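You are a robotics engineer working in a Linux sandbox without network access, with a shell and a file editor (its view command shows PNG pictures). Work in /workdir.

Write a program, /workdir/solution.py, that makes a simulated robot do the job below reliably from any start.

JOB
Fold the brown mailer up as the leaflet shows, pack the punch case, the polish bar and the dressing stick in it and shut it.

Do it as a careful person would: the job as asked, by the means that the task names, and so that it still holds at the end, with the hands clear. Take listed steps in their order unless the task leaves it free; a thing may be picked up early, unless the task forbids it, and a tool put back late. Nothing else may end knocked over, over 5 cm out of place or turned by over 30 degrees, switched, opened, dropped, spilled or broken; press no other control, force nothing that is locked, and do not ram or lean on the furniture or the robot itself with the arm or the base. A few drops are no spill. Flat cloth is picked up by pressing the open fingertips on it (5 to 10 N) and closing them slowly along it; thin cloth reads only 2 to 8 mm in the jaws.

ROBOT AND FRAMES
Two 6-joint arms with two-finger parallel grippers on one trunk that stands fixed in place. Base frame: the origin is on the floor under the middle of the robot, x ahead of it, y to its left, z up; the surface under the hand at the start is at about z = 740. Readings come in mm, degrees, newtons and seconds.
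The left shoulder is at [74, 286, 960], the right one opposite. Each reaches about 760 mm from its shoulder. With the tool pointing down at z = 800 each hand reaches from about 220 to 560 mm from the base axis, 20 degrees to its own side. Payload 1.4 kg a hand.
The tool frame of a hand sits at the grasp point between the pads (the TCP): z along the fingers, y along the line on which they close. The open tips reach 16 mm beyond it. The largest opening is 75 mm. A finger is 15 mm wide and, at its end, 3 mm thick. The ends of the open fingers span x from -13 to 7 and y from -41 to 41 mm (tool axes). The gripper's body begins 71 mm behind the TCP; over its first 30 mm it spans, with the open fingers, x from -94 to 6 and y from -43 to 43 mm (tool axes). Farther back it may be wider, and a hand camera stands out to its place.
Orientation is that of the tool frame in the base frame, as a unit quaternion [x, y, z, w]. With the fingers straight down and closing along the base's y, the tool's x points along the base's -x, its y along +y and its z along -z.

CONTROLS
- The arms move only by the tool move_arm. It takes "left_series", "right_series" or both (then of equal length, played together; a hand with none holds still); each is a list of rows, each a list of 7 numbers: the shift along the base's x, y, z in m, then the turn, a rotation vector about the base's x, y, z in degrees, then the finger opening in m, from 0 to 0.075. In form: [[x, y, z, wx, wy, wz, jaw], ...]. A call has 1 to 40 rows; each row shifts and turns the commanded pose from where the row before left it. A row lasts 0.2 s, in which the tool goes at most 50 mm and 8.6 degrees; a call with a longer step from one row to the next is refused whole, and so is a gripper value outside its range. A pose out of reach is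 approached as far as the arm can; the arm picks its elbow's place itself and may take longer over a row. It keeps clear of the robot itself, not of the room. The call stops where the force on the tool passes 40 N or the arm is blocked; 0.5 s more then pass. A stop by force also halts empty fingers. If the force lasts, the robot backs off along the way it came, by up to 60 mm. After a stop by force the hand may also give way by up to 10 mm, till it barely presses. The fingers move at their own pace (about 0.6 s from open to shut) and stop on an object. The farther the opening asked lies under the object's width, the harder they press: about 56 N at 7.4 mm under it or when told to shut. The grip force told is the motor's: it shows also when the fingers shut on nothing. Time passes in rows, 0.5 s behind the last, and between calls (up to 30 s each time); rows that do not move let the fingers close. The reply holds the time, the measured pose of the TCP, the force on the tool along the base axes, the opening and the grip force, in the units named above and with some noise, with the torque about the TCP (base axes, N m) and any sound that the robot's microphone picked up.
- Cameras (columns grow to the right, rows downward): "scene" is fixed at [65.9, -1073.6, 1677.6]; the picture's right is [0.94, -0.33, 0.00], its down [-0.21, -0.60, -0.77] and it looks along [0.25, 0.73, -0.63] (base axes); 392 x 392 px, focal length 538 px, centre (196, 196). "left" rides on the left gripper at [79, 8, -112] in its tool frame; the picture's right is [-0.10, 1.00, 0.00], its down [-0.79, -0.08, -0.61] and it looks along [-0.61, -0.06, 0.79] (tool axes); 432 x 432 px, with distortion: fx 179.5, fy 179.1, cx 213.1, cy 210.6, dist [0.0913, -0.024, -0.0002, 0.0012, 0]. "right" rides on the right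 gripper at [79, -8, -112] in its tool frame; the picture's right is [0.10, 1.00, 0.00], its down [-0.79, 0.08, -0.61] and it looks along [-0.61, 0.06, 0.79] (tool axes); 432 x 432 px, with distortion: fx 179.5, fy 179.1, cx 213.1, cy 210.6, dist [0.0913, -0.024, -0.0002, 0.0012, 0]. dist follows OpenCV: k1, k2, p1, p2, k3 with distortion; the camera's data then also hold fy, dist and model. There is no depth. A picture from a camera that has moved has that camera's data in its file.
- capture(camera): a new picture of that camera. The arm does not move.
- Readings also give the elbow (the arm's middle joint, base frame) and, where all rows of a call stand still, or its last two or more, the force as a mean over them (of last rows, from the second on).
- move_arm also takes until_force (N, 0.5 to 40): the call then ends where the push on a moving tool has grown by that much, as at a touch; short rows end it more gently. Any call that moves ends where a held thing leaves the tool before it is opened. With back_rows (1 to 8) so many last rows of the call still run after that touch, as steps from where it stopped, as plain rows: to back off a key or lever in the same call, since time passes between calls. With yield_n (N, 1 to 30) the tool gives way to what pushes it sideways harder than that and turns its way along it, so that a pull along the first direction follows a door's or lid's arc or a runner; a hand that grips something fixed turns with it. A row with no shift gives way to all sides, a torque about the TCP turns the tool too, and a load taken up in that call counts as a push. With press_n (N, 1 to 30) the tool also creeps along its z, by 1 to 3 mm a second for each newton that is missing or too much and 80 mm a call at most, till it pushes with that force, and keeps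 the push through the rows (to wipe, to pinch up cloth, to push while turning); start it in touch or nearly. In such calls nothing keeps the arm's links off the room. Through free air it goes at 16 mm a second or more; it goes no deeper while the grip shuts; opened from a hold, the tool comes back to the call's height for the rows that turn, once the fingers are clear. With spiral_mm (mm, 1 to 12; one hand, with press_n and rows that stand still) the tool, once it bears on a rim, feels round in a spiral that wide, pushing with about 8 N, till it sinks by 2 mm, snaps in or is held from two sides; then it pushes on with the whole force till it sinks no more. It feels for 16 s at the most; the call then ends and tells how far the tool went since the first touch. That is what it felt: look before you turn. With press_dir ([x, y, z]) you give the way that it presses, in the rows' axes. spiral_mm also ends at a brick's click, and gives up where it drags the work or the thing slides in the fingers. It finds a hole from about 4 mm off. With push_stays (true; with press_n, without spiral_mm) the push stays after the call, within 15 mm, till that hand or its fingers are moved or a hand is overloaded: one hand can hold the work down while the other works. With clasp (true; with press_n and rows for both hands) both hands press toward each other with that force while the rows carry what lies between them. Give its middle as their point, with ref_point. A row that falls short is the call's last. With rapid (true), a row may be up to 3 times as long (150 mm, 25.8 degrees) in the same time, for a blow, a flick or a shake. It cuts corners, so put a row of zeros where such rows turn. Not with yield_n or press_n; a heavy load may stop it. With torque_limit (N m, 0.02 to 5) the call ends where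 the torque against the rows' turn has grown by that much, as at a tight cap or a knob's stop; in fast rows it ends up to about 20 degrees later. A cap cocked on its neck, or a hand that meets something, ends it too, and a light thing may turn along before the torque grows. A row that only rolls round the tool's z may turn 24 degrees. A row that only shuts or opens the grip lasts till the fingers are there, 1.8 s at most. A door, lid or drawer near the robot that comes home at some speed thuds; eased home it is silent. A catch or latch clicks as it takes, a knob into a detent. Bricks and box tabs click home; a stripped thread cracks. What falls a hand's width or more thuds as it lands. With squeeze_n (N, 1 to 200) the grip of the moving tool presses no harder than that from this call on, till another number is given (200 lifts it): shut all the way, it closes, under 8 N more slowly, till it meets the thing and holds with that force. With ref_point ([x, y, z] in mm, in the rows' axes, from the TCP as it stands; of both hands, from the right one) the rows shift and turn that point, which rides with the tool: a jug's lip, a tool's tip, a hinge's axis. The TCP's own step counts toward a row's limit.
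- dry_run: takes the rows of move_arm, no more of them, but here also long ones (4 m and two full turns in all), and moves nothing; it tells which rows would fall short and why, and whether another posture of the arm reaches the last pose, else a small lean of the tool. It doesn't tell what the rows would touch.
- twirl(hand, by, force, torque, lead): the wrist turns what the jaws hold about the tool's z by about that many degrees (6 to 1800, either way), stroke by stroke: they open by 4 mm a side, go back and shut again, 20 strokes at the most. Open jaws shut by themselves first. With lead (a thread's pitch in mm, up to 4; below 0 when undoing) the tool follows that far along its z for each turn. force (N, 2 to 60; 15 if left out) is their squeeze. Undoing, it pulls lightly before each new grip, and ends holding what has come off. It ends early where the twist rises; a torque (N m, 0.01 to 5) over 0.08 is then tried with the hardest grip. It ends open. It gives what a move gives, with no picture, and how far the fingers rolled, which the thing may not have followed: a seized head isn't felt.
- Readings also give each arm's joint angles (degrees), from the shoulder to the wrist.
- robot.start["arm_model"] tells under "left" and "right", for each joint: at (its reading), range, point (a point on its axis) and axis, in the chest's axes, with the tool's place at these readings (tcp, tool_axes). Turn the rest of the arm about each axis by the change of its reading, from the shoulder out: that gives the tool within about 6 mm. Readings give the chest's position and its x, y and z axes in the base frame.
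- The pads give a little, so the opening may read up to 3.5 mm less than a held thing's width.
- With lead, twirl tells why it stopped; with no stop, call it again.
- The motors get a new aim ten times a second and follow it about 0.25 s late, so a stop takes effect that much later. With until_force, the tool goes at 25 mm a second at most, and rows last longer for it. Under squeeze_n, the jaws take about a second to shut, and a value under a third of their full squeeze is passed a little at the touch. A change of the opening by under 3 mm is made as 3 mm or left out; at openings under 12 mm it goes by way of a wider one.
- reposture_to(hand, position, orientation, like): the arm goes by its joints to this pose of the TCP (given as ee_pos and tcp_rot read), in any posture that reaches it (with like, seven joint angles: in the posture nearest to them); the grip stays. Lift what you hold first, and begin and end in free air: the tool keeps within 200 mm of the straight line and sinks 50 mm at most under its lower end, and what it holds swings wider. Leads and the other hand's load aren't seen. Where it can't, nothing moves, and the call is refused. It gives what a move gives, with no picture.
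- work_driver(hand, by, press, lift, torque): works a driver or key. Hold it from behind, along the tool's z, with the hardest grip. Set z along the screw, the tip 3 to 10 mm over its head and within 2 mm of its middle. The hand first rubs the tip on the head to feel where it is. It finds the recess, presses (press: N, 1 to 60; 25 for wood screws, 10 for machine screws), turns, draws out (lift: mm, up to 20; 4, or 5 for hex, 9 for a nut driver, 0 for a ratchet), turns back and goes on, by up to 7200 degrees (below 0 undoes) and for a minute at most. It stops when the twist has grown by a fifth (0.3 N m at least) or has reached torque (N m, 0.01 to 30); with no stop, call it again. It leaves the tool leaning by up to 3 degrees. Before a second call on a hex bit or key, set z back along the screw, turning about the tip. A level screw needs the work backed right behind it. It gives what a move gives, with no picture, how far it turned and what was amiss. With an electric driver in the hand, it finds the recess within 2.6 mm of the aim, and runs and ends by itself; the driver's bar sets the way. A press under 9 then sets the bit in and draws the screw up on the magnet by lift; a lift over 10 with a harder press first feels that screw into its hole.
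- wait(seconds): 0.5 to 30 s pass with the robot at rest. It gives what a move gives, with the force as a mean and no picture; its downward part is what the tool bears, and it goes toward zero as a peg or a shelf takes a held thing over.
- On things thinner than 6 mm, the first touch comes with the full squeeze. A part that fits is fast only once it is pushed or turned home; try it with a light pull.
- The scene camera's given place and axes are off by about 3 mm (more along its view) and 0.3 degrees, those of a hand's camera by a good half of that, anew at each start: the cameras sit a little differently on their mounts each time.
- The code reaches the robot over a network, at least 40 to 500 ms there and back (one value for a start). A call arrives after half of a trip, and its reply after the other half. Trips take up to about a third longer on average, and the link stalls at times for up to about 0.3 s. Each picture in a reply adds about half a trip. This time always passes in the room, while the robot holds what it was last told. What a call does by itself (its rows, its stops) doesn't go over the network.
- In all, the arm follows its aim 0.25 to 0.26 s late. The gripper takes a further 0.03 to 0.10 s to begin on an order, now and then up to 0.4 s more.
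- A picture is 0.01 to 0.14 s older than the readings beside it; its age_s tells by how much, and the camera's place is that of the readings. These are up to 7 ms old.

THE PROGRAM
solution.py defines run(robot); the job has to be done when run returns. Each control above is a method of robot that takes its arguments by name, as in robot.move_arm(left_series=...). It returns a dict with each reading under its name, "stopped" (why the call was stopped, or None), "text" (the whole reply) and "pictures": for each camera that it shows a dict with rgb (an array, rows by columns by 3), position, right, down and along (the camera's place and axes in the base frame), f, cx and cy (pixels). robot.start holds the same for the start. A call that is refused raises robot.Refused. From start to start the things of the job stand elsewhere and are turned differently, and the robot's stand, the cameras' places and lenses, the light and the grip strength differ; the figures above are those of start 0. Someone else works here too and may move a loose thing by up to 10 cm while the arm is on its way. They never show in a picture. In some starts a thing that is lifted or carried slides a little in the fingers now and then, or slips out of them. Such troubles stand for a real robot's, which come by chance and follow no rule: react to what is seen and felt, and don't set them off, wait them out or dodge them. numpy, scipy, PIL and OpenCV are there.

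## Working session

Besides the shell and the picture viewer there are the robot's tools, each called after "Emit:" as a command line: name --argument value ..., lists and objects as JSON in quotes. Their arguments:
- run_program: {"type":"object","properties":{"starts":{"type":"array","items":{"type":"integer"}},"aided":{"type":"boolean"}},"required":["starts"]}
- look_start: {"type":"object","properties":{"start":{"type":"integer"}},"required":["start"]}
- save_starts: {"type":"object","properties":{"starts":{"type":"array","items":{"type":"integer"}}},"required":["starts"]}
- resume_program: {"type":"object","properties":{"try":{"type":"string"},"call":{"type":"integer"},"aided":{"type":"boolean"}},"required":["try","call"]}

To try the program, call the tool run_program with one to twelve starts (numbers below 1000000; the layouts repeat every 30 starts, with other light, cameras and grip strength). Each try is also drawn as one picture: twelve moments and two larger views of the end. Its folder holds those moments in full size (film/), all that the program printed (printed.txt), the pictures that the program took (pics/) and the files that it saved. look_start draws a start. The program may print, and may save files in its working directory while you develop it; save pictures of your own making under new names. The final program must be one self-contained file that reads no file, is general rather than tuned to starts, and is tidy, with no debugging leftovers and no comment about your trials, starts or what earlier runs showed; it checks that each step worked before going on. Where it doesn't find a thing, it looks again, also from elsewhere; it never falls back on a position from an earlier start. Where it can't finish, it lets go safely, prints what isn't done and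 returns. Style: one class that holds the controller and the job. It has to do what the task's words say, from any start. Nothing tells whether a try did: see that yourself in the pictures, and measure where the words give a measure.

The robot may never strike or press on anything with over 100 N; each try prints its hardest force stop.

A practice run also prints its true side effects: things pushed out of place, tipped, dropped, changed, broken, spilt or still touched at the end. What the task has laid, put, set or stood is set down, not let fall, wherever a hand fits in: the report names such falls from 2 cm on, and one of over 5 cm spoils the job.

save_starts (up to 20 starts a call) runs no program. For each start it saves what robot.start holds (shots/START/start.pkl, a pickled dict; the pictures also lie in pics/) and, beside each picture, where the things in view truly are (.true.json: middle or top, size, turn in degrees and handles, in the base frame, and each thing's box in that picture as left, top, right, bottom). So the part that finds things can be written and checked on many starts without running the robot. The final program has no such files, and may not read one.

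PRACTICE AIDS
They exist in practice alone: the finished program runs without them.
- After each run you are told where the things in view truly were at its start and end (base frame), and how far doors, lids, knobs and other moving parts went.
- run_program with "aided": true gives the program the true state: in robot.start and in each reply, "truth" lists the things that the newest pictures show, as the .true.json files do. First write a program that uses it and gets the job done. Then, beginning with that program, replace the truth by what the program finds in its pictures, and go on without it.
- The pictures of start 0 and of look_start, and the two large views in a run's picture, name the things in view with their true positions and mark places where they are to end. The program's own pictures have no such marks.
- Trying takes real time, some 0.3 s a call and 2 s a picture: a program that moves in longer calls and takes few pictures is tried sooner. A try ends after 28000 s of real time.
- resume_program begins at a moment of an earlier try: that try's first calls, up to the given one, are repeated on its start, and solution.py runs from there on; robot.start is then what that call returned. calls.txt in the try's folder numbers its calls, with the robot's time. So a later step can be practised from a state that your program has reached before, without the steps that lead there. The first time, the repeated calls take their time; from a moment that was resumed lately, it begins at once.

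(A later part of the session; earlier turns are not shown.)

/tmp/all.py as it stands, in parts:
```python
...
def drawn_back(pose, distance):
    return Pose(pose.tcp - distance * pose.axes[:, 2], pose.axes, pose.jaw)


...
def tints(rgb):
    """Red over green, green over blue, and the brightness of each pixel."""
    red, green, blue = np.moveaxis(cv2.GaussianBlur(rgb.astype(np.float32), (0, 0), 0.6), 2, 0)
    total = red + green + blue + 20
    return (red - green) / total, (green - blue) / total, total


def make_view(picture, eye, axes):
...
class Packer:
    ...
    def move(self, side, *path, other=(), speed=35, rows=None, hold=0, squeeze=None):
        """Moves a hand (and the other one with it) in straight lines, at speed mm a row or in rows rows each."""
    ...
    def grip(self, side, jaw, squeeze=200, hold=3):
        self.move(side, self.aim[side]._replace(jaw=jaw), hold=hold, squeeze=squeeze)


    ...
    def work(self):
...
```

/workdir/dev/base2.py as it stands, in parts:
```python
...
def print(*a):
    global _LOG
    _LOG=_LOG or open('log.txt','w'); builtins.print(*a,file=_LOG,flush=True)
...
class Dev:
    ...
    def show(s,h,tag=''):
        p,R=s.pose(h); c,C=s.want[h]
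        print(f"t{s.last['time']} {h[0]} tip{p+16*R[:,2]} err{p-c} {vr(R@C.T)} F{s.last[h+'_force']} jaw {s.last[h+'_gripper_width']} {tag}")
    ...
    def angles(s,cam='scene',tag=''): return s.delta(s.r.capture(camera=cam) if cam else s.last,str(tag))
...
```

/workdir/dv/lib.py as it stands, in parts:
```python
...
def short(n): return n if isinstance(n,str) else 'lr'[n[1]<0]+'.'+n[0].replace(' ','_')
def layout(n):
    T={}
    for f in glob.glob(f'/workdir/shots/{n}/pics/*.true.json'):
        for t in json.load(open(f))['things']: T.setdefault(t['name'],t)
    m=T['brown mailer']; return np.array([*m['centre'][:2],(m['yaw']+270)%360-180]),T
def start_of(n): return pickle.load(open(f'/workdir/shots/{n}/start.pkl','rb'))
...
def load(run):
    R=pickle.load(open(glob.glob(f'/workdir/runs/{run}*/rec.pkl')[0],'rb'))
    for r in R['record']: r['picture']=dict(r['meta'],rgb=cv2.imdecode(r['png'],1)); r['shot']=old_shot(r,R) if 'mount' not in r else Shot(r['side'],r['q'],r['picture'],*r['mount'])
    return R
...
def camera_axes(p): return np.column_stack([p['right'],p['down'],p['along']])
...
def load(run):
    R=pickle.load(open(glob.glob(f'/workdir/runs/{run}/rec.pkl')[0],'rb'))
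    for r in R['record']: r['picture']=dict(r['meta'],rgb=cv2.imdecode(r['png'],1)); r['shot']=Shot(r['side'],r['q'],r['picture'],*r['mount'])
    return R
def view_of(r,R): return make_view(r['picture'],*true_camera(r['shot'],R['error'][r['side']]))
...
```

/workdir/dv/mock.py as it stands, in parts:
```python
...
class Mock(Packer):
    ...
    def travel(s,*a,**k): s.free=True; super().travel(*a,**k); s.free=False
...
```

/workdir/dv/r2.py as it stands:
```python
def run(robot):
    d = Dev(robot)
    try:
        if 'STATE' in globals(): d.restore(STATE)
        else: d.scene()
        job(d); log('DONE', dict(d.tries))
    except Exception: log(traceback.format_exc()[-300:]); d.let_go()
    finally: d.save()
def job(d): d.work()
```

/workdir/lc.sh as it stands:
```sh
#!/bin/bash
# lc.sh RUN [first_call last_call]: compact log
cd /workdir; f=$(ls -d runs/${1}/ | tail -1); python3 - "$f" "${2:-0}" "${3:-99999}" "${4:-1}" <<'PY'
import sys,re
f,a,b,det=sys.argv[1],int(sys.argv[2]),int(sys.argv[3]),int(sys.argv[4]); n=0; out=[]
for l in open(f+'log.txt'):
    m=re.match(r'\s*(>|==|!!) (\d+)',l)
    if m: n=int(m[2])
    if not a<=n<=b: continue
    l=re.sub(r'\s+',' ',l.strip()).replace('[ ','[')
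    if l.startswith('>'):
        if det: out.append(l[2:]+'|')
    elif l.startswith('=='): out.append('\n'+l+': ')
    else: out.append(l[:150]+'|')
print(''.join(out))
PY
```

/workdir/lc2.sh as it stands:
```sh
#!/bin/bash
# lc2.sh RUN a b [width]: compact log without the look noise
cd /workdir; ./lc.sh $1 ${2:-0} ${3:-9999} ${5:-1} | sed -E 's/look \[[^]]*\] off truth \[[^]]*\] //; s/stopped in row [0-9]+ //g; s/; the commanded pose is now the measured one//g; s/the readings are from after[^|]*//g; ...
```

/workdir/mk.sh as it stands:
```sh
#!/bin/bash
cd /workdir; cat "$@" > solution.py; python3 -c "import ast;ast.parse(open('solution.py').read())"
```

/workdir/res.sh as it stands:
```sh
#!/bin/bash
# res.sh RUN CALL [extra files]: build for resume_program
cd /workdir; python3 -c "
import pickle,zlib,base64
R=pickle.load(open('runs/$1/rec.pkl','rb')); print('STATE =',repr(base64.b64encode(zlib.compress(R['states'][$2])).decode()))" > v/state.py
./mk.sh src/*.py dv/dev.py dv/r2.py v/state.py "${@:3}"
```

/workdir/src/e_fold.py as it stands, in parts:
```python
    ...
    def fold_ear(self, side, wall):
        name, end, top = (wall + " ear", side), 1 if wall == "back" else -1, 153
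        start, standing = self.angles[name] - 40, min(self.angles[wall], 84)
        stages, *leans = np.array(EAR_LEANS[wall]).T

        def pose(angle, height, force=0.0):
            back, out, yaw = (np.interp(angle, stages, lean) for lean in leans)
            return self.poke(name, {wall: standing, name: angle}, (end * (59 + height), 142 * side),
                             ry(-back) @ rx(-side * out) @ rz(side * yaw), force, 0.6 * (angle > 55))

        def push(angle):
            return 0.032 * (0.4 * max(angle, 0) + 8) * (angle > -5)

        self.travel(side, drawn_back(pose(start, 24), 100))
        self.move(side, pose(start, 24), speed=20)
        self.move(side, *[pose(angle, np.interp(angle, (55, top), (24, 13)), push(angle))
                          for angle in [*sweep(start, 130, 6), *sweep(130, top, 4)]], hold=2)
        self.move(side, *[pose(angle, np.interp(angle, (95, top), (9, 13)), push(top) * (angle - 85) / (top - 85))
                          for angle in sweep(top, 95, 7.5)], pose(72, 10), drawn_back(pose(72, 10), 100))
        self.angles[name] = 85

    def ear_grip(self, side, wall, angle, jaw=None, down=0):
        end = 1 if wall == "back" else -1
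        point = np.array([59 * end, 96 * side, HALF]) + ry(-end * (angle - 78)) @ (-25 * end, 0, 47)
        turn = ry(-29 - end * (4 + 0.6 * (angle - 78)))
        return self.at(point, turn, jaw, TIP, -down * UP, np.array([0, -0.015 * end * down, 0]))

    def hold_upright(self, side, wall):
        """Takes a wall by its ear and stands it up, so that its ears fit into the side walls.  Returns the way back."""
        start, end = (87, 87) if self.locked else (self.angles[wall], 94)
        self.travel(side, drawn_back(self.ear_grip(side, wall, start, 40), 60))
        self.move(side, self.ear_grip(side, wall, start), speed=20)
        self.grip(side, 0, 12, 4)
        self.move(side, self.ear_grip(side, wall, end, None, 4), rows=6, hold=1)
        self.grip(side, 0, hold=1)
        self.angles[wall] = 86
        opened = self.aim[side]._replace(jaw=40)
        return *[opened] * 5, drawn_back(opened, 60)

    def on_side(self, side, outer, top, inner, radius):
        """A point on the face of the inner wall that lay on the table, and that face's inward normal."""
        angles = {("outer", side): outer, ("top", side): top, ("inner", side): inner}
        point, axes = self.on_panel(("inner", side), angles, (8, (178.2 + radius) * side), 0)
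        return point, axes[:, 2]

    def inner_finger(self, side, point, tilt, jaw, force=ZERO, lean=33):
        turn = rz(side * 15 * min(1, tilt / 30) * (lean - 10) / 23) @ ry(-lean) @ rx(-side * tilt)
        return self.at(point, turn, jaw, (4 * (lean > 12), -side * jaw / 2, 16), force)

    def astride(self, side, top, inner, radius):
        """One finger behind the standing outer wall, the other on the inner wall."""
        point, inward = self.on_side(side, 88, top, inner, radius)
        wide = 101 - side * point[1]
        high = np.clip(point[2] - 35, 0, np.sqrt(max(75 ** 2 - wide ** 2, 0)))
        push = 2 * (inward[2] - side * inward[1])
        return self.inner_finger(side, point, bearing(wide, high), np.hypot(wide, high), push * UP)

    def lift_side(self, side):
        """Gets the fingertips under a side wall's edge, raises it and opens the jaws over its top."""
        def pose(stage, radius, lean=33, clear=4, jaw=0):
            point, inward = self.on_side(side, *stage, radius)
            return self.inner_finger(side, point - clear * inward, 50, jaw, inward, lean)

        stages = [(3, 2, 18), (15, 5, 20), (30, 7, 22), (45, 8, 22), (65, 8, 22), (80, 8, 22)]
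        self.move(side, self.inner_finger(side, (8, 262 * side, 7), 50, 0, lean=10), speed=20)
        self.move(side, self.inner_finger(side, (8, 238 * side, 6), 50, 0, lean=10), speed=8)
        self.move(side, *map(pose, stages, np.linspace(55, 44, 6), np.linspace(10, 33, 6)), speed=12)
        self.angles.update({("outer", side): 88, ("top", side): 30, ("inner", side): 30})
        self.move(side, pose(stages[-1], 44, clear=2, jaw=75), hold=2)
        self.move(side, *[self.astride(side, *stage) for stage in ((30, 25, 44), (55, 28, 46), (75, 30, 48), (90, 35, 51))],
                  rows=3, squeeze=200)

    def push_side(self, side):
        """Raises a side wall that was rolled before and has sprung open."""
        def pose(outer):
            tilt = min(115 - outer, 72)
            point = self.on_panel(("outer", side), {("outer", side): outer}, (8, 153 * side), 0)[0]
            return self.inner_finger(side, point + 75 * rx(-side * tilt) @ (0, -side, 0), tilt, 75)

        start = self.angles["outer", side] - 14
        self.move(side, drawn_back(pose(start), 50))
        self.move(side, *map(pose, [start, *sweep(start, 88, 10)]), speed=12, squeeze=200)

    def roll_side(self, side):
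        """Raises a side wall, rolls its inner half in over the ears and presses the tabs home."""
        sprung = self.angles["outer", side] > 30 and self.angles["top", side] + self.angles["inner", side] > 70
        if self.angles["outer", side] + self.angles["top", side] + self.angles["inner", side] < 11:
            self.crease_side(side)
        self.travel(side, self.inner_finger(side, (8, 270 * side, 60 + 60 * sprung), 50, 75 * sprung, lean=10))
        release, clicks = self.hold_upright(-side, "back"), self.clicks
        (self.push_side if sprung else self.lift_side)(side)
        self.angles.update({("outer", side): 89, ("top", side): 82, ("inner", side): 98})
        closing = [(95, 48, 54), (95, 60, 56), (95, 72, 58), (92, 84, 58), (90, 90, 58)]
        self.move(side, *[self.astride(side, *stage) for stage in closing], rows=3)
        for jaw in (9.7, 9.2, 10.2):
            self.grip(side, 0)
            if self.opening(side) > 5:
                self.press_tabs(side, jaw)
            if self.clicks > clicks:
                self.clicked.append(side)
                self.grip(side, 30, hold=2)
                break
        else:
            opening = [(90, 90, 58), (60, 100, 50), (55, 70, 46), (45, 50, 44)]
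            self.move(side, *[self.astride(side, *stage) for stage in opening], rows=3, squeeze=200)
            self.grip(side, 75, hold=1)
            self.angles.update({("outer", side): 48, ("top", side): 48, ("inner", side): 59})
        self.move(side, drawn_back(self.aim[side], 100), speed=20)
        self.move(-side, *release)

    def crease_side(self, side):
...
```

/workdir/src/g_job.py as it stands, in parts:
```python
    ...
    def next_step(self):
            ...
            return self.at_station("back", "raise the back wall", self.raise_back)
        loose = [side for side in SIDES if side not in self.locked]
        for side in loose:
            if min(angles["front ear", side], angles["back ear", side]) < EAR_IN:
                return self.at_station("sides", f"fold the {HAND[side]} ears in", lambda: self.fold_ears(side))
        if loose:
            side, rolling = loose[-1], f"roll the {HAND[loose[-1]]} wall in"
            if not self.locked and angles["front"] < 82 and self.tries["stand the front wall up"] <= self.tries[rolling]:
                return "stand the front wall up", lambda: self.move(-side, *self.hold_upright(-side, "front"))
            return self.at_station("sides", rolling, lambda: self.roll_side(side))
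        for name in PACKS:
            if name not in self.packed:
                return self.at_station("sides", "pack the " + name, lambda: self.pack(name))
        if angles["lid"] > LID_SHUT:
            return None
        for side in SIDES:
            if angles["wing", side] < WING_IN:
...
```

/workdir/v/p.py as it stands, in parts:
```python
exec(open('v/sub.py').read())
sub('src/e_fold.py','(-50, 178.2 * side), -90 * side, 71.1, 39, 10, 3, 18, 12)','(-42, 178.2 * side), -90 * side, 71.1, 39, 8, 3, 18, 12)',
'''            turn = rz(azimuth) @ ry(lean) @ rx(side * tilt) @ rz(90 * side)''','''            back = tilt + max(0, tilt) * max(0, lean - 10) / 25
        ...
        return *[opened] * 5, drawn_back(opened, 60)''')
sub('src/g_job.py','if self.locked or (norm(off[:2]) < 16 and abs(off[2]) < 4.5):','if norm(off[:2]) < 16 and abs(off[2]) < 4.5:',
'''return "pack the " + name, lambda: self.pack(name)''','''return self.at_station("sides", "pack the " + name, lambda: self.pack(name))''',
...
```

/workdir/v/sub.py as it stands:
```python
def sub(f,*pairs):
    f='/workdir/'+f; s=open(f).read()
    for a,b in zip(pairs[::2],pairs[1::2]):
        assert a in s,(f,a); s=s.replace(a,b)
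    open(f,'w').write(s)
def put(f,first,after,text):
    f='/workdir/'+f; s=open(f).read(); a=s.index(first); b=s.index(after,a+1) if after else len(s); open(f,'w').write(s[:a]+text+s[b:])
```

```bash
cd /workdir && cp -r src bak/src_097 && python3 - <<'E'
exec(open('v/sub.py').read())
f='src/e_fold.py'
sub(f,'''        name, end, top = (wall + " ear", side), 1 if wall == "back" else -1, 153
''','''        name, (end, top) = (wall + " ear", side), {"back": (1, 166), "front": (-1, 155)}[wall]
''')
put(f,'    def hold_upright(','    def on_side(','''    def take_ear(self, side, wall):
        """Takes a standing wall by its ear, or by the side wall round it.  Returns the way back."""
        self.travel(side, drawn_back(self.ear_grip(side, wall, self.angles[wall], 40), 60))
        self.move(side, self.ear_grip(side, wall, self.angles[wall]), speed=20)
        self.grip(side, 0, 12, 4)

    def set_wall(self, side, wall, angle):
        """Turns a wall that is held by its ear, and holds the mailer down by it."""
        self.move(side, self.ear_grip(side, wall, angle, None, 4), rows=5, hold=1, squeeze=12)
        self.grip(side, 0, hold=1)

    def leave_ear(self, side):
        self.grip(side, 40, hold=3)
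        self.move(side, drawn_back(self.aim[side], 60))

    def stand_wall(self, side, wall):
        self.take_ear(side, wall)
        self.set_wall(side, wall, 94)
        self.angles[wall] = 82
        self.leave_ear(side)

''')
sub(f,'''"""Takes a standing wall by its ear, or by the side wall round it.  Returns the way back."""''','''"""Takes a standing wall by its ear, or by the side wall round it."""''')
put(f,'    def lift_side(','    def push_side(','''    def lift_side(self, side):
        """Gets the fingertips under a side wall's edge, raises it and opens the jaws over its top.

        The back wall leans open till then, or the foot of its ear would jam the side wall.
        """
        def pose(stage, radius, lean=33, clear=4, jaw=0):
            point, inward = self.on_side(side, *stage, radius)
            return self.inner_finger(side, point - clear * inward, 50, jaw, inward, lean)

        stages = [(3, 2, 18), (15, 5, 20), (30, 7, 22), (45, 8, 22), (65, 8, 22), (80, 8, 22)]
        self.move(side, self.inner_finger(side, (8, 262 * side, 7), 50, 0, lean=10), speed=20)
        self.move(side, self.inner_finger(side, (8, 235 * side, 6), 50, 0, lean=10), speed=8)
        self.move(side, *map(pose, stages, np.linspace(52, 44, 6), np.linspace(10, 33, 6)), speed=12)
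        self.angles.update({("outer", side): 88, ("top", side): 30, ("inner", side): 30})
        if not self.locked:
            self.set_wall(-side, "back", 94)
        self.move(side, pose(stages[-1], 44, clear=2, jaw=75), hold=2)
        self.move(side, *[self.astride(side, *stage) for stage in ((30, 25, 44), (55, 28, 46), (75, 30, 48), (90, 35, 51))],
                  rows=3, squeeze=200)

''')
sub(f,'''        release, clicks = self.hold_upright(-side, "back"), self.clicks
''','''        self.take_ear(-side, "back")
        self.set_wall(-side, "back", 87 if self.locked else 94 if sprung else 78)
        clicks, self.angles["back"] = self.clicks, 86
''')
sub(f,'''        self.move(side, drawn_back(self.aim[side], 100), speed=20)
        self.move(-side, *release)
''','''        self.move(side, drawn_back(self.aim[side], 100), speed=20)
        self.leave_ear(-side)
''')
sub('src/g_job.py','''lambda: self.move(-side, *self.hold_upright(-side, "front"))''','''lambda: self.stand_wall(-side, "front")''')
E
cat v/sub.py; cat dv/mock.py | head -60; python3 dv/mock.py 23 -1 2>&1 | tail -40
```

```text
def sub(f,*pairs):
    f='/workdir/'+f; s=open(f).read()
    for a,b in zip(pairs[::2],pairs[1::2]):
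        assert a in s,(f,a); s=s.replace(a,b)
    open(f,'w').write(s)
def put(f,first,after,text):
    f='/workdir/'+f; s=open(f).read(); a=s.index(first); b=s.index(after,a+1) if after else len(s); open(f,'w').write(s[:a]+text+s[b:])
# usage: mock.py layout [lead]  -- offline run of the job with a perfect robot: joint room and clearances
exec(open('/workdir/dv/lib.py').read())
import traceback
class Robot:
    Refused=KeyError
    def __init__(s,n): s.start=start_of(n); s.r=dict(s.start,stopped=None,text='click'); s.n=0; s.rows=0
    def move_arm(s,**k):
        s.n+=1
        for side,h in HAND.items():
            p=np.array(s.r[h+'_ee_pos']); R=Rotation.from_quat(s.r[h+'_tcp_rot'])
            assert len(k.get(h+'_series',[]))<=40
            for row in k.get(h+'_series',[]):
                assert norm(row[:3])<0.05 and norm(row[3:6])<8.6
                p=p+np.array(row[:3])*1000; R=Rotation.from_rotvec(row[3:6],degrees=True)*R; s.r[h+'_gripper_width']=row[6]*1000
                note(f'{h[0]} joint',joint_room(side,Pose(p,R.as_matrix()))+1)
            s.r[h+'_ee_pos']=list(p); s.r[h+'_tcp_rot']=list(R.as_quat())
        s.rows+=max(len(k.get(h+'_series',[])) for h in HAND.values()); return dict(s.r)
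NOTES={}
def note(k,v):
    if v<6:
        w=[f for f in traceback.extract_stack() if f.filename=='/tmp/all.py' and f.name not in ('work','<lambda>','play','move','travel','grip','both')]
        key='/'.join(f'{f.name}:{f.lineno}' for f in w[-2:]); d=NOTES.setdefault(key,{}); d[k]=min(d.get(k,9),round(v))
class Mock(Packer):
    free=False
    def settle(s,side): pass
    def look(s): pass
    def survey(s): return []
    def look_for(s,name):
        try: super().look_for(name)
        except StopIteration: pass
    def shoot(s,side): raise StopIteration
    def sees_inside(s,*a): return True
    def holds(s,*a): return True
    def opening(s,side): return 65
    def travel(s,*a,**k): s.free=True; super().travel(*a,**k); s.free=False
    def play(s,steps,squeeze=None):
        N=max(map(len,steps.values())); F=panel_frames(s.place,s.angles)
        for i in sorted({*range(0,N,2),N-1}):
            C={h:cloud(h,steps[h][min(i,len(steps[h])-1)] if h in steps else s.aim[h]) for h in SIDES}
            for h in steps:
                for k,P in C[h].items():
                    if k=='finger' and not s.free: continue
                    note(f'{HAND[h][0]} {k}/table',P[:,2].min()-TABLE); note(f'{HAND[h][0]} {k}/robot',body_gap(P)+25)
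                    for n in PANELS: note(f'{HAND[h][0]} {k}/{short(n)}',pdist(P,n,F))
                    Q=P[(abs(P[:,1])<230)&(P[:,2]<1000)]
                    if len(Q): note(f'{HAND[h][0]} {k}/leaflet',s.end-(Q[:,0]-0.4*(Q[:,2]-TABLE)).max())
            note('hands',hands_gap(C)-12)
        super().play(steps,squeeze)
    def get_ready(s):
        n=int(sys.argv[1]); s.place,T=layout(n); s.packs={k:np.array([*T[k]['centre'][:2],T[k]['yaw']]) for k in PACKS}
        edge=int(sys.argv[3]) if len(sys.argv)>3 else 180; s.end=end=edge+520; s.floor=(CELLS[...,0]>edge)&(CELLS[...,0]<end)&(abs(CELLS[...,1])<480)
        s.lead=side=int(sys.argv[2]); s.withdraw()
        for k in PACKS: s.look_for(k)
        s.stations={"front":np.array([max(min(385,end-340+np.interp(end,(640,690),(32,22))),edge+135),40*side,-np.interp(end,(640,690),(32,22))*side]),"back":np.array([max(min(355,end-322),edge+70),45*side,-4*side]),"sides":np.array([390,0,0])}
    def press_tabs(s,side,jaw):
        s.angles.update({(k,side):90 for k in ('outer','top','inner','front ear','back ear')},front=88,back=88); super().press_tabs(side,jaw)
r=Robot(int(sys.argv[1])); m=Mock(r); m.work()
for k,v in NOTES.items(): print(k,' '.join(f'{a}={b}' for a,b in v.items()))
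print(dict(m.tries),r.n,r.rows)
Traceback (most recent call last):
  File "/workdir/dv/mock.py", line 57, in <module>
    r=Robot(int(sys.argv[1])); m=Mock(r); m.work()
                                          ~~~~~~^^
  File "/tmp/all.py", line 1494, in work
    raise RuntimeError(f"I cannot {what}")
RuntimeError: I cannot raise the back wall
```

```bash
cd /workdir && sed -i "s/s.r=dict(s.start,stopped=None,text='click')/s.r=dict(s.start,stopped=None,text='click',left_gripper_force=10,right_gripper_force=10)/" dv/mock.py && python3 dv/mock.py 23 -1 2>&1 | grep -E 'fold_ear|lift_side|set_wall|take_ear|leave_ear|\{' | cut -c1-260
```

```text
fold_ears:1027/fold_ear:1046 l rack/l.wing=4 r rack/r.wing=4
lift_side:1112/set_wall:1066 l rack/lid=4 l rack/l.wing=4
{'slide the punch case': 1, 'slide the polish bar': 3, 'slide the dressing stick': 1, 'take the blank to where I crease the front wall': 1, 'crease the front wall': 1, 'raise the front wall': 1, 'take the blank to where I raise the back wall': 1, 'raise the ba
```

```bash
cd /workdir && cat > v/j.py <<'E'
def job(d):
    d.LIMIT=3; d.EXTRA=[]; d.STOP=('pack',); d.work()
E
./res.sh 089_start23 287 v/j.py; grep -n '^==' runs/089_start1/log.txt runs/089_start13/log.txt runs/089_start4/log.txt | cut -c1-110 | grep -E 'back|ears|front'
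```

```text
runs/089_start1/log.txt:21:== 176 t=258 take the blank to where I crease the front wall
runs/089_start1/log.txt:24:== 199 t=293 take the blank to where I crease the front wall
runs/089_start1/log.txt:27:== 222 t=328 crease the front wall
runs/089_start1/log.txt:32:== 248 t=370 raise the front wall
runs/089_start1/log.txt:42:== 282 t=426 take the blank to where I raise the back wall
runs/089_start1/log.txt:47:== 306 t=463 raise the back wall
runs/089_start1/log.txt:50:== 331 t=507 raise the back wall
runs/089_start1/log.txt:53:== 357 t=553 raise the back wall
runs/089_start1/log.txt:56:== 383 t=599 take the blank to where I raise the back wall
runs/089_start1/log.txt:61:== 406 t=633 raise the back wall
runs/089_start1/log.txt:64:== 432 t=680 raise the back wall
runs/089_start13/log.txt:21:== 193 t=291 take the blank to where I crease the front wall
runs/089_start13/log.txt:24:== 216 t=327 take the blank to where I crease the front wall
runs/089_start13/log.txt:27:== 239 t=362 crease the front wall
runs/089_start13/log.txt:32:== 265 t=404 raise the front wall
runs/089_start13/log.txt:40:== 298 t=459 take the blank to where I raise the back wall
runs/089_start13/log.txt:45:== 322 t=497 raise the back wall
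runs/089_start13/log.txt:65:== 347 t=542 raise the back wall
runs/089_start13/log.txt:93:== 373 t=590 raise the back wall
runs/089_start13/log.txt:119:== 397 t=634 raise the back wall
runs/089_start13/log.txt:145:== 421 t=679 raise the back wall
runs/089_start4/log.txt:12:== 98 t=131 take the blank to where I crease the front wall
runs/089_start4/log.txt:15:== 121 t=162 crease the front wall
runs/089_start4/log.txt:20:== 146 t=200 raise the front wall
runs/089_start4/log.txt:29:== 181 t=250 take the blank to where I raise the back wall
runs/089_start4/log.txt:34:== 205 t=282 raise the back wall
runs/089_start4/log.txt:54:== 229 t=322 raise the back wall
runs/089_start4/log.txt:71:== 262 t=380 take the blank to where I fold the left ears in
runs/089_start4/log.txt:77:== 286 t=412 fold the left ears in
runs/089_start4/log.txt:85:== 319 t=472 fold the right ears in
runs/089_start4/log.txt:93:== 351 t=531 stand the front wall up
```

Emit:
resume_program --try "089_start23" --call 287 --aided true

```text
start 23: the program ran to its end; ended at 687 s after 133 calls; force stops 0; side effects: none; picture: runs/098_start23/film.png
truly, at the start (base frame, mm): brown mailer middle [328.0, 20.0, 741.0], turned -76.0 degrees; punch case middle [575.0, 348.0, 748.0], turned -52.0 degrees; brown mailer inside top [332.0, 21.0, 743.0], turned -76.0 degrees; polish bar middle [562.0, -131.0, 748.0], turned 6.0 degrees; dressing stick middle [358.0, -294.0, 748.0], turned -150.0 degrees; brown mailer right outer wall middle [360.0, -111.0, 741.0], turned to -0.0 degrees (shut 90.0, open 0.0); brown mailer right front ear middle [265.0, -120.0, 741.0], turned to -0.0 degrees (shut 90.0, open 0.0); brown mailer right wall top middle [369.0, -150.0, 741.0], turned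 to 0.0 degrees (shut 90.0, open 0.0); brown mailer right inner wall middle [378.0, -188.0, 741.0], turned to 0.0 degrees (shut 90.0, open 0.0); brown mailer left outer wall middle [296.0, 152.0, 741.0], turned to -0.0 degrees (shut 90.0, open 0.0); brown mailer left wall top middle [287.0, 190.0, 741.0], turned to 0.0 degrees (shut 90.0, open 0.0); brown mailer left inner wall middle [278.0, 228.0, 741.0], turned to 0.0 degrees (shut 90.0, open 0.0); brown mailer right back ear middle [448.0, -76.0, 741.0], turned to 0.0 degrees (shut 90.0, open 0.0); brown mailer front wall middle [235.0, -2.0, 741.0], turned to -0.0 degrees (shut 90.0, open 0.0); brown mailer left front ear middle [208.0, 116.0, 741.0], turned to -0.0 degrees (shut 90.0, open 0.0); brown mailer left back ear middle [391.0, 160.0, 741.0], turned to 0.0 degrees (shut 90.0, open 0.0)
truly, at the end (base frame, mm): brown mailer middle [398.0, 9.0, 741.0], turned -88.0 degrees; punch case middle [488.0, 387.0, 748.0], turned -57.0 degrees; brown mailer inside top [402.0, 9.0, 743.0], turned -88.0 degrees; polish bar middle [544.0, -320.0, 748.0], turned -13.0 degrees; dressing stick middle [362.0, -360.0, 748.0], turned -161.0 degrees; brown mailer left lid wing middle [455.0, 125.0, 872.0], turned to -5.3 degrees (shut 90.0, open 0.0); brown mailer right lid wing middle [463.0, -103.0, 872.0], turned to 0.3 degrees (shut 90.0, open 0.0); brown mailer left wall top middle [393.0, 104.0, 815.0], turned to 89.1 degrees (shut 90.0, open 0.0); brown mailer right wall top middle [402.0, -87.0, 815.0], turned to 85.7 degrees (shut 90.0, open 0.0); brown mailer left outer wall middle [393.0, 107.0, 778.0], turned to 89.6 degrees (shut 90.0, open 0.0); brown mailer left inner wall middle [394.0, 100.0, 779.0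], turned to 90.3 degrees (shut 90.0, open 0.0); brown mailer right outer wall middle [402.0, -90.0, 778.0], turned to 89.6 degrees (shut 90.0, open 0.0); brown mailer right inner wall middle [401.0, -83.0, 779.0], turned to 93.8 degrees (shut 90.0, open 0.0); brown mailer right back ear middle [435.0, -85.0, 777.0], turned to 89.5 degrees (shut 90.0, open 0.0); brown mailer tuck flap middle [458.0, 11.0, 962.0], turned to 0.0 degrees (shut 90.0, open 0.0); brown mailer lid middle [458.0, 11.0, 872.0], turned to 0.7 degrees (shut 90.0, open 0.0)
truly, parts that move: brown mailer right outer wall turns from 90 (shut) to 0 (open) degrees: -0 at the start, -0.1 to 90.3 on the way, 89.6 at the end; brown mailer right front ear turns from 90 (shut) to 0 (open) degrees: -0 at the start, -4.3 to 165.9 on the way, 89.5 at the end; brown mailer right wall top turns from 90 (shut) to 0 (open) degrees: 0 at the start, -1.3 to 89 on the way, 85.7 at the end; brown mailer right inner wall turns from 90 (shut) to 0 (open) degrees: 0 at the start, 0 to 111.6 on the way, 93.8 at the end; brown mailer left outer wall turns from 90 (shut) to 0 (open) degrees: -0 at the start, -0.1 to 90.1 on the way, 89.6 at the end; brown mailer left wall top turns from 90 (shut) to 0 (open) degrees: 0 at the start, -1.3 to 90 on the way, 89.1 at the end; brown mailer left inner wall turns from 90 (shut) to 0 (open) degrees: 0 at the start, 0 to 111.3 on the way, 90.3 at the end; brown mailer right back ear turns from 90 (shut) to 0 (open) degrees: 0 at the start, -27.5 to 161.5 on the way, 89.5 at the end
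```

```bash
cd /workdir && ./lc2.sh $(ls runs | tail -1) 0 9999 900
```

```text
0 lbaea=-7 lwi=-5 rbaea=-11 m=[394 10 1]|
== 287 t=430 fold the left ears in: 288 front=81 back=77|294 lbaea=136|295 back=73 lbaea=165|296 lbaea=87|299 front=77 lfrea=148|300 lfrea=169|301 lfrea=89|moved [-0.2 0.7 0. ]|
== 307 t=477 fold the right ears in: 316 rbaea=129|317 back=70 rbaea=162|318 rbaea=85|321 rfrea=145|322 front=74 rfrea=166|323 rfrea=87|moved [-0.3 -0.9 -0.1]|
== 329 t=529 stand the front wall up: 333 front=88|335 front=82|moved [-0. 0.4 0.1]|
== 340 t=545 roll the right wall in: 347 rin=10|348 rbaea=94 rin=41|349 rin=14|350 rbaea=85|354 lbaea=90|355 back=76|359 rou=72 rto=8 rin=29 m=[390 13 0]|360 back=86|362 rbaea=88 rou=78 rin=25|363 rfrea=91 rou=89 rto=73 rin=54|364 rto=69 rin=109|!! 364 ['(right hand): LEFT']|367 rin=112|368 rin=109|369 rto=77 rin=103|370 rto=82 rin=98|!! 370 ['heard: click, click']|371 rto=88 rin=92|374 front=88 m=[395 11 3]|375 lbaea=87|moved [1.3 1.2 2.1]|
== 381 t=617 roll the left wall in: 387 lin=10|388 lbaea=93 lin=41|389 lbaea=87 lin=13|399 lou=74 lto=8 lin=30|400 lou=78 lin=26|401 lou=90 lto=83 lin=45|402 lto=70 lin=106 m=[397 7 2]|403 lin=111|404 lin=104|405 lto=81 lin=99|!! 405 ['heard: click, click', '(left hand): LEFT']|409 lto=87 lin=94|410 lto=90 lin=90|413 back=89|moved [1.8 -3.3 -0.5]|
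== 420 t=686 pack the punch case: DONE {'slide the punch case': 1, 'slide the polish bar': 1, 'slide the dressing stick': 1, 'to: crease the front wall': 1, 'crea|
```

```bash
cd /workdir && cat > v/j.py <<'E'
def job(d):
    d.LIMIT=3; d.EXTRA=[]; d.STOP=('ears',); d.work()
E
./res.sh 089_start1 306 v/j.py
```

```text
(no output)
```

Emit:
resume_program --try "089_start1" --call 306 --aided true

```text
start 1: the program ran to its end; ended at 512 s after 21 calls; force stops 0; side effects: none; picture: runs/099_start1/film.png
truly, at the start (base frame, mm): brown mailer middle [345.0, 160.0, 741.0], turned -102.0 degrees; punch case middle [586.0, 430.0, 748.0], turned 37.0 degrees; brown mailer inside top [349.0, 159.0, 743.0], turned -102.0 degrees; polish bar middle [291.0, -225.0, 748.0], turned 131.0 degrees; dressing stick middle [383.0, -233.0, 748.0], turned 87.0 degrees; brown mailer right inner wall middle [303.0, -50.0, 741.0], turned to 0.0 degrees (shut 90.0, open 0.0); brown mailer right wall top middle [311.0, -12.0, 741.0], turned to 0.0 degrees (shut 90.0, open 0.0); brown mailer right outer wall middle [318.0, 27.0, 741.0], turned to -0.0 degrees (shut 90.0, open 0.0); brown mailer right front ear middle [229.0, 60.0, 741.0], turned to -0.0 degrees (shut 90.0, open 0.0); brown mailer left front ear middle [277.0, 297.0, 741.0], turned to -0.0 degrees (shut 90.0, open 0.0); brown mailer right back ear middle [413.0, 22.0, 741.0], turned to 0.0 degrees (shut 90.0, open 0.0); brown mailer left outer wall middle [372.0, 292.0, 741.0], turned to -0.0 degrees (shut 90.0, open 0.0); brown mailer front wall middle [252.0, 179.0, 741.0], turned to -0.0 degrees (shut 90.0, open 0.0); brown mailer left wall top middle [380.0, 331.0, 741.0],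 turned to 0.0 degrees (shut 90.0, open 0.0); brown mailer left back ear middle [462.0, 260.0, 741.0], turned to 0.0 degrees (shut 90.0, open 0.0); brown mailer left inner wall middle [388.0, 369.0, 741.0], turned to 0.0 degrees (shut 90.0, open 0.0)
truly, at the end (base frame, mm): brown mailer middle [370.0, 52.0, 741.0], turned -101.0 degrees; punch case middle [529.0, 413.0, 748.0], turned 37.0 degrees; brown mailer inside top [374.0, 52.0, 743.0], turned -101.0 degrees; polish bar middle [277.0, -342.0, 748.0], turned 132.0 degrees; dressing stick middle [497.0, -253.0, 748.0], turned 81.0 degrees; brown mailer left lid wing middle [475.0, 148.0, 869.0], turned to 0.6 degrees (shut 90.0, open 0.0); brown mailer right lid wing middle [430.0, -76.0, 869.0], turned to 0.1 degrees (shut 90.0, open 0.0); brown mailer left front ear middle [331.0, 184.0, 776.0], turned to -0.8 degrees (shut 90.0, open 0.0); brown mailer tuck flap middle [470.0, 32.0, 958.0], turned to 0.0 degrees (shut 90.0, open 0.0); brown mailer lid middle [453.0, 36.0, 869.0], turned to -0.3 degrees (shut 90.0, open 0.0); brown mailer left back ear middle [464.0, 157.0, 775.0], turned to -10.9 degrees (shut 90.0, open 0.0); brown mailer left outer wall middle [397.0, 185.0, 741.0], turned to -0.0 degrees (shut 90.0, open 0.0); brown mailer right inner wall middle [328.0, -157.0, 742.0], turned to 0.1 degrees (shut 90.0, open 0.0); brown mailer left wall top middle [405.0, 224.0, 742.0], turned to 0.3 degrees (shut 90.0, open 0.0); brown mailer right back ear middle [413.0, -80.0, 775.0], turned to -6.6 degrees (shut 90.0, open 0.0); brown mailer right wall top middle [335.0, -119.0, 742.0], turned to -0.0 degrees (shut 90.0, open 0.0)
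truly, parts that move: brown mailer right inner wall turns from 90 (shut) to 0 (open) degrees: 0 at the start, 0 to 0.1 on the way, 0.1 at the end; brown mailer right wall top turns from 90 (shut) to 0 (open) degrees: 0 at the start, -0.1 to 0 on the way, -0 at the end; brown mailer right outer wall turns from 90 (shut) to 0 (open) degrees: -0 at the start, -0.3 to 0.9 on the way, 0.3 at the end; brown mailer right front ear turns from 90 (shut) to 0 (open) degrees: -0 at the start, -0.9 to -0 on the way, -0.8 at the end; brown mailer left front ear turns from 90 (shut) to 0 (open) degrees: -0 at the start, -0.8 to -0 on the way, -0.8 at the end; brown mailer right back ear turns from 90 (shut) to 0 (open) degrees: 0 at the start, -31.2 to 8.1 on the way, -6.6 at the end; brown mailer left outer wall turns from 90 (shut) to 0 (open) degrees: -0 at the start, -0.2 to 1.8 on the way, -0 at the end; brown mailer front wall turns from 90 (shut) to 0 (open) degrees: -0 at the start, -0 to 81.8 on the way, 81.6 at the end
```

```bash
cd /workdir && ./lc2.sh $(ls runs | tail -1) 0 9999 500; ./res.sh 089_start13 322 v/j.py
```

```text
0 front=82 m=[356 44 -4]|
== 306 t=463 raise the back wall: 313 back=9|314 back=60 lbaea=-6|317 rbaea=7 m=[357 42 -2]|318 back=57 lbaea=-2|320 back=148 lbaea=-26 rbaea=-31 m=[347 49 -4]|321 rbaea=-7 m=[371 52 -11]|322 back=79|324 lbaea=-11|moved [14.5 9.4 -7.6]|
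== 327 t=511 to: fold the left ears in: DONE {'slide the punch case': 1, 'slide the dressing stick': 1, 'slide the polish bar': 3, 'take the blank to where I crease the front wall': 2, 'crea|
```

Emit:
resume_program --try "089_start13" --call 322 --aided true

```text
start 13: the program ran to its end; ended at 548 s after 23 calls; force stops 0; side effects: none; picture: runs/100_start13/film.png
truly, at the start (base frame, mm): brown mailer middle [325.0, 58.0, 741.0], turned -63.0 degrees; punch case middle [437.0, 341.0, 748.0], turned -48.0 degrees; brown mailer inside top [329.0, 60.0, 743.0], turned -63.0 degrees; polish bar middle [485.0, -182.0, 748.0], turned 54.0 degrees; dressing stick middle [390.0, -254.0, 748.0], turned -82.0 degrees; scrap tray middle [395.0, -470.0, 755.0], turned -88.0 degrees; brown mailer left front ear middle [186.0, 123.0, 741.0], turned to -0.0 degrees (shut 90.0, open 0.0); brown mailer front wall middle [241.0, 15.0, 741.0], turned to -0.0 degrees (shut 90.0, open 0.0); brown mailer left outer wall middle [263.0, 178.0, 741.0], turned to -0.0 degrees (shut 90.0, open 0.0); new grindstone middle [415.0, -660.0, 821.0], turned -90.0 degrees; brown mailer left wall top middle [245.0, 214.0, 741.0], turned to 0.0 degrees (shut 90.0, open 0.0); brown mailer left back ear middle [353.0, 209.0, 741.0], turned to 0.0 degrees (shut 90.0, open 0.0); brown mailer back wall middle [410.0, 102.0, 741.0], turned to -0.0 degrees (shut 90.0, open 0.0); brown mailer left inner wall middle [227.0, 249.0, 741.0], turned to 0.0 degrees (shut 90.0, open 0.0); brown mailer right front ear middle [297.0, -93.0, 741.0], turned to -0.0 degrees (shut 90.0, open 0.0); brown mailer right outer wall middle [387.0, -62.0, 741.0], turned to -0.0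 degrees (shut 90.0, open 0.0)
truly, at the end (base frame, mm): brown mailer middle [377.0, -57.0, 741.0], turned -72.0 degrees; punch case middle [477.0, 360.0, 748.0], turned -46.0 degrees; brown mailer inside top [381.0, -55.0, 743.0], turned -72.0 degrees; polish bar middle [534.0, -277.0, 748.0], turned 58.0 degrees; dressing stick middle [295.0, -371.0, 748.0], turned -94.0 degrees; brown mailer left lid wing middle [417.0, 76.0, 870.0], turned to 3.3 degrees (shut 90.0, open 0.0); brown mailer right lid wing middle [489.0, -140.0, 870.0], turned to 0.5 degrees (shut 90.0, open 0.0); brown mailer right front ear middle [353.0, -192.0, 776.0], turned to -0.8 degrees (shut 90.0, open 0.0); brown mailer tuck flap middle [467.0, -27.0, 959.0], turned to 0.0 degrees (shut 90.0, open 0.0); brown mailer lid middle [454.0, -32.0, 870.0], turned to 1.3 degrees (shut 90.0, open 0.0); brown mailer right outer wall middle [419.0, -185.0, 742.0], turned to 0.0 degrees (shut 90.0, open 0.0); brown mailer front wall middle [316.0, -77.0, 777.0], turned to 81.2 degrees (shut 90.0, open 0.0); brown mailer right back ear middle [481.0, -150.0, 775.0], turned to -11.6 degrees (shut 90.0, open 0.0); brown mailer left back ear middle [407.0, 80.0, 775.0], turned to -12.8 degrees (shut 90.0, open 0.0); brown mailer right wall top middle [431.0, -223.0, 742.0], turned to 0.7 degrees (shut 90.0, open 0.0); brown mailer left inner wall middle [311.0, 147.0, 743.0], turned to 0.1 degrees (shut 90.0, open 0.0)
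truly, parts that move: brown mailer left front ear turns from 90 (shut) to 0 (open) degrees: -0 at the start, -12.3 to 0.1 on the way, -0.8 at the end; brown mailer front wall turns from 90 (shut) to 0 (open) degrees: -0 at the start, -0 to 142.6 on the way, 81.2 at the end; brown mailer left outer wall turns from 90 (shut) to 0 (open) degrees: -0 at the start, -0 to 1 on the way, 0.4 at the end; brown mailer left wall top turns from 90 (shut) to 0 (open) degrees: 0 at the start, -0.2 to 0.3 on the way, 0.3 at the end; brown mailer left back ear turns from 90 (shut) to 0 (open) degrees: 0 at the start, -35.1 to 5.4 on the way, -12.8 at the end; brown mailer back wall turns from 90 (shut) to 0 (open) degrees: -0 at the start, -0 to 148.9 on the way, 79.8 at the end; brown mailer left inner wall turns from 90 (shut) to 0 (open) degrees: 0 at the start, 0 to 0.2 on the way, 0.1 at the end; brown mailer right front ear turns from 90 (shut) to 0 (open) degrees: -0 at the start, -12.3 to 0.1 on the way, -0.8 at the end
```

```bash
cd /workdir && ./lc2.sh $(ls runs | tail -1) 0 9999 500
```

```text
0 front=82 m=[349 -47 4]|
== 322 t=497 raise the back wall: 330 back=9|331 back=59|334 lbaea=4 m=[350 -49 6]|!! 334 ['(right hand): LEFT']|336 m=[351 -46 4]|338 back=149 lbaea=-35 rbaea=-28|339 back=86 lbaea=-13 lwi=5 m=[377 -57 18]|340 back=80|342 rbaea=-12|moved [28.4 -10.7 13.8]|
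== 345 t=546 to: fold the left ears in: DONE {'slide the punch case': 1, 'slide the polish bar': 2, 'slide the dressing stick': 2, 'take the blank to where I crease the front wall': 2, 'crea|
```

```bash
cd /workdir && cat > v/show.py <<'E'
exec(open('/workdir/dv/lib.py').read())
run=sys.argv[1]; R=load(run); idx=[int(a) for a in sys.argv[2].split(',')]; cols=[int(a) for a in sys.argv[3].split(',')]
rows=[]
for i in idx:
    L=R['looks'][i]; rows.append(np.hstack([cv2.resize(R['record'][L['first']+c]['picture']['rgb'],None,fx=0.75,fy=0.75,interpolation=cv2.INTER_AREA) for c in cols]))
cv2.imwrite('/workdir/v/show.png',np.vstack(rows)[...,::-1])
E
python3 - <<'E'
exec(open('/workdir/dv/lib.py').read())
R=load('089_start4')
for i,L in enumerate(R['looks']):
    r=R['record'][L['first']]; a=r['truth'][1]; print(i,r['n'],L['count'],L['place'],' '.join(f"{short(k)}={v:.0f}" for k,v in a.items() if abs(v)>2.5)[:150])
E
python3 v/show.py 089_start4 7,10,12,20 0,2,4,6
```

```text
0 60 8 [307.2 -26.  -20.3] 
1 86 8 [307.1 -26.  -20.3] 
2 109 8 [367.6  29.6 -20.9] 
3 134 8 [366.6  30.2 -20.8] front=13
4 169 8 [378.1  20.  -22.3] front=78
5 193 8 [354.3  46.4  -3.8] front=78
6 217 8 [351.3  47.9  -2.7] front=77 back=12
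7 250 8 [362.9  66.9 -15.2] front=76 back=78 l.back_ear=-11 r.back_ear=-11
8 274 8 [389.   -4.    0.1] front=78 back=74 l.back_ear=-11 r.back_ear=-11
9 307 8 [389.6  -3.6   0.1] front=72 back=70 l.front_ear=84 l.back_ear=80 r.back_ear=-11
10 339 8 [389.6  -3.9   0.1] front=72 back=71 l.front_ear=84 l.back_ear=80 r.front_ear=90 r.back_ear=79
11 359 8 [387.8  -2.   -1.2] front=79 back=71 l.front_ear=84 l.back_ear=80 r.front_ear=90 r.back_ear=79
12 426 8 [386.5   1.4  -1.6] front=87 back=87 l.front_ear=83 l.back_ear=80 r.front_ear=90 r.back_ear=90 r.outer=90 r.top=84 r.inner=96
13 475 8 [388.7   1.   -1.9] front=89 back=89 l.front_ear=90 l.back_ear=90 l.outer=90 l.top=91 l.inner=89 r.front_ear=90 r.back_ear=90 r.outer=90 r.top=82 r.inner=98
14 511 8 [388.5   1.2  -1.9] front=89 back=89 l.front_ear=90 l.back_ear=90 l.outer=90 l.top=91 l.inner=89 r.front_ear=90 r.back_ear=90 r.outer=90 r.top=82 r.inner=98
15 547 8 [388.6   1.   -1.9] front=89 back=89 l.front_ear=90 l.back_ear=90 l.outer=90 l.top=91 l.inner=89 r.front_ear=90 r.back_ear=90 r.outer=90 r.top=82 r.inner=98
16 582 8 [388.4   0.8  -1.9] front=89 back=89 l.front_ear=90 l.back_ear=90 l.outer=90 l.top=91 l.inner=89 r.front_ear=90 r.back_ear=90 r.outer=90 r.top=82 r.inner=98
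17 610 8 [386.4   1.2  -1.8] front=89 back=90 l.front_ear=90 l.back_ear=90 l.wing=88 l.outer=90 l.top=91 l.inner=89 r.front_ear=90 r.back_ear=90 r.outer=90 r.top=82 r.inner=98
18 635 8 [384.8   1.   -1.3] front=89 back=90 l.front_ear=90 l.back_ear=90 l.wing=88 l.outer=90 l.top=90 l.inner=89 r.front_ear=90 r.back_ear=90 r.wing=90 r.outer=90 r.top=82 r.in
19 669 8 [385.8   0.8  -0.7] front=90 back=90 tuck=37 l.front_ear=90 l.back_ear=90 l.wing=88 l.outer=90 l.top=90 l.inner=89 r.front_ear=90 r.back_ear=90 r.wing=90 r.outer=90 r.top
20 697 8 [385.8   0.7  -0.7] front=89 back=91 lid=91 tuck=88 l.front_ear=90 l.back_ear=90 l.wing=89 l.outer=90 l.top=90 l.inner=89 r.front_ear=90 r.back_ear=90 r.wing=90 r.outer=9
```

View /workdir/v/show.png

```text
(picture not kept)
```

```bash
cd /workdir && ls shots | wc -l && cat > v/col.py <<'E'
exec(open('/workdir/dv/lib.py').read())
np.set_printoptions(precision=3)
rows=[]
for n in sorted(map(int,os.listdir('shots'))):
    try: st=start_of(n); place,T=layout(n)
    except Exception as e: continue
    for cam,p in st['pictures'].items():
        v=make_view(p,np.array(p['position']),camera_axes(p)); w,y,t=tints(p['rgb'])
        g=np.stack([w,y],-1); sm=cv2.GaussianBlur(g,(0,0),2)
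        c=(sm[...,0]>0.03)&(sm[...,0]<0.17)&(sm[...,1]>0.04)&(t>250); tb=(sm[...,1]-sm[...,0]>0.04)&(sm[...,0]<0.01)&(t>200)&(sm[...,1]<0.09)
        if cam!='scene' and c.sum()>1500 and tb.sum()>3000: rows.append((n,cam=='left',*np.median(g[c],0),np.median(t[c]),*np.median(g[tb],0),np.median(t[tb]),*(g-sm)[tb].std(0)))
A=np.array(rows); print(len(A)); 
for name,c in zip('cw cy ct tw ty tt nw ny'.split(),A[:,2:].T): print(name,np.percentile(c,[0,5,50,95,100]))
print('diff w',np.percentile(A[:,2]-A[:,5],[0,50,100]),'diff y',np.percentile(A[:,3]-A[:,6],[0,50,100]),'green table',np.percentile(A[:,6]-A[:,5],[0,5,50,95,100]),'green card',np.percentile(A[:,3]-A[:,2],[0,5,50,95,100]))
E
python3 v/col.py; python3 - <<'E'
exec(open('/workdir/dv/lib.py').read())
ims=[]
for run,i in [('089_start9',0),('089_start16',3),('089_start23',0),('089_start1',1)]:
    R=load(run); r=R['record'][i]; v=view_of(r,R); rgb=r['picture']['rgb']; w,y,t=tints(rgb)
    m=np.dstack([v.card,v.table,0*v.card])*255
    m2=np.dstack([v.card,(y-w>0.04)&(w<0.02)&(y<0.1)&(t>100),0*v.card])*255
    ims.append(np.vstack([rgb,m,m2]).astype(np.uint8))
cv2.imwrite('/workdir/v/show.png',cv2.resize(np.hstack(ims),None,fx=0.75,fy=0.75,interpolation=cv2.INTER_AREA)[...,::-1])
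E
```

```text
30
60
cw [0.043 0.051 0.071 0.091 0.104]
cy [0.073 0.076 0.09  0.099 0.109]
ct [376.949 396.026 452.499 566.31  615.307]
tw [-0.07  -0.063 -0.049 -0.032 -0.024]
ty [0.006 0.019 0.038 0.05  0.067]
tt [322.285 332.584 405.5   506.269 540.829]
nw [0.003 0.004 0.004 0.005 0.005]
ny [0.002 0.002 0.003 0.004 0.004]
diff w [0.101 0.121 0.136] diff y [0.037 0.053 0.068] green table [0.068 0.073 0.088 0.101 0.109] green card [-0.008  0.001  0.019  0.035  0.043]
```

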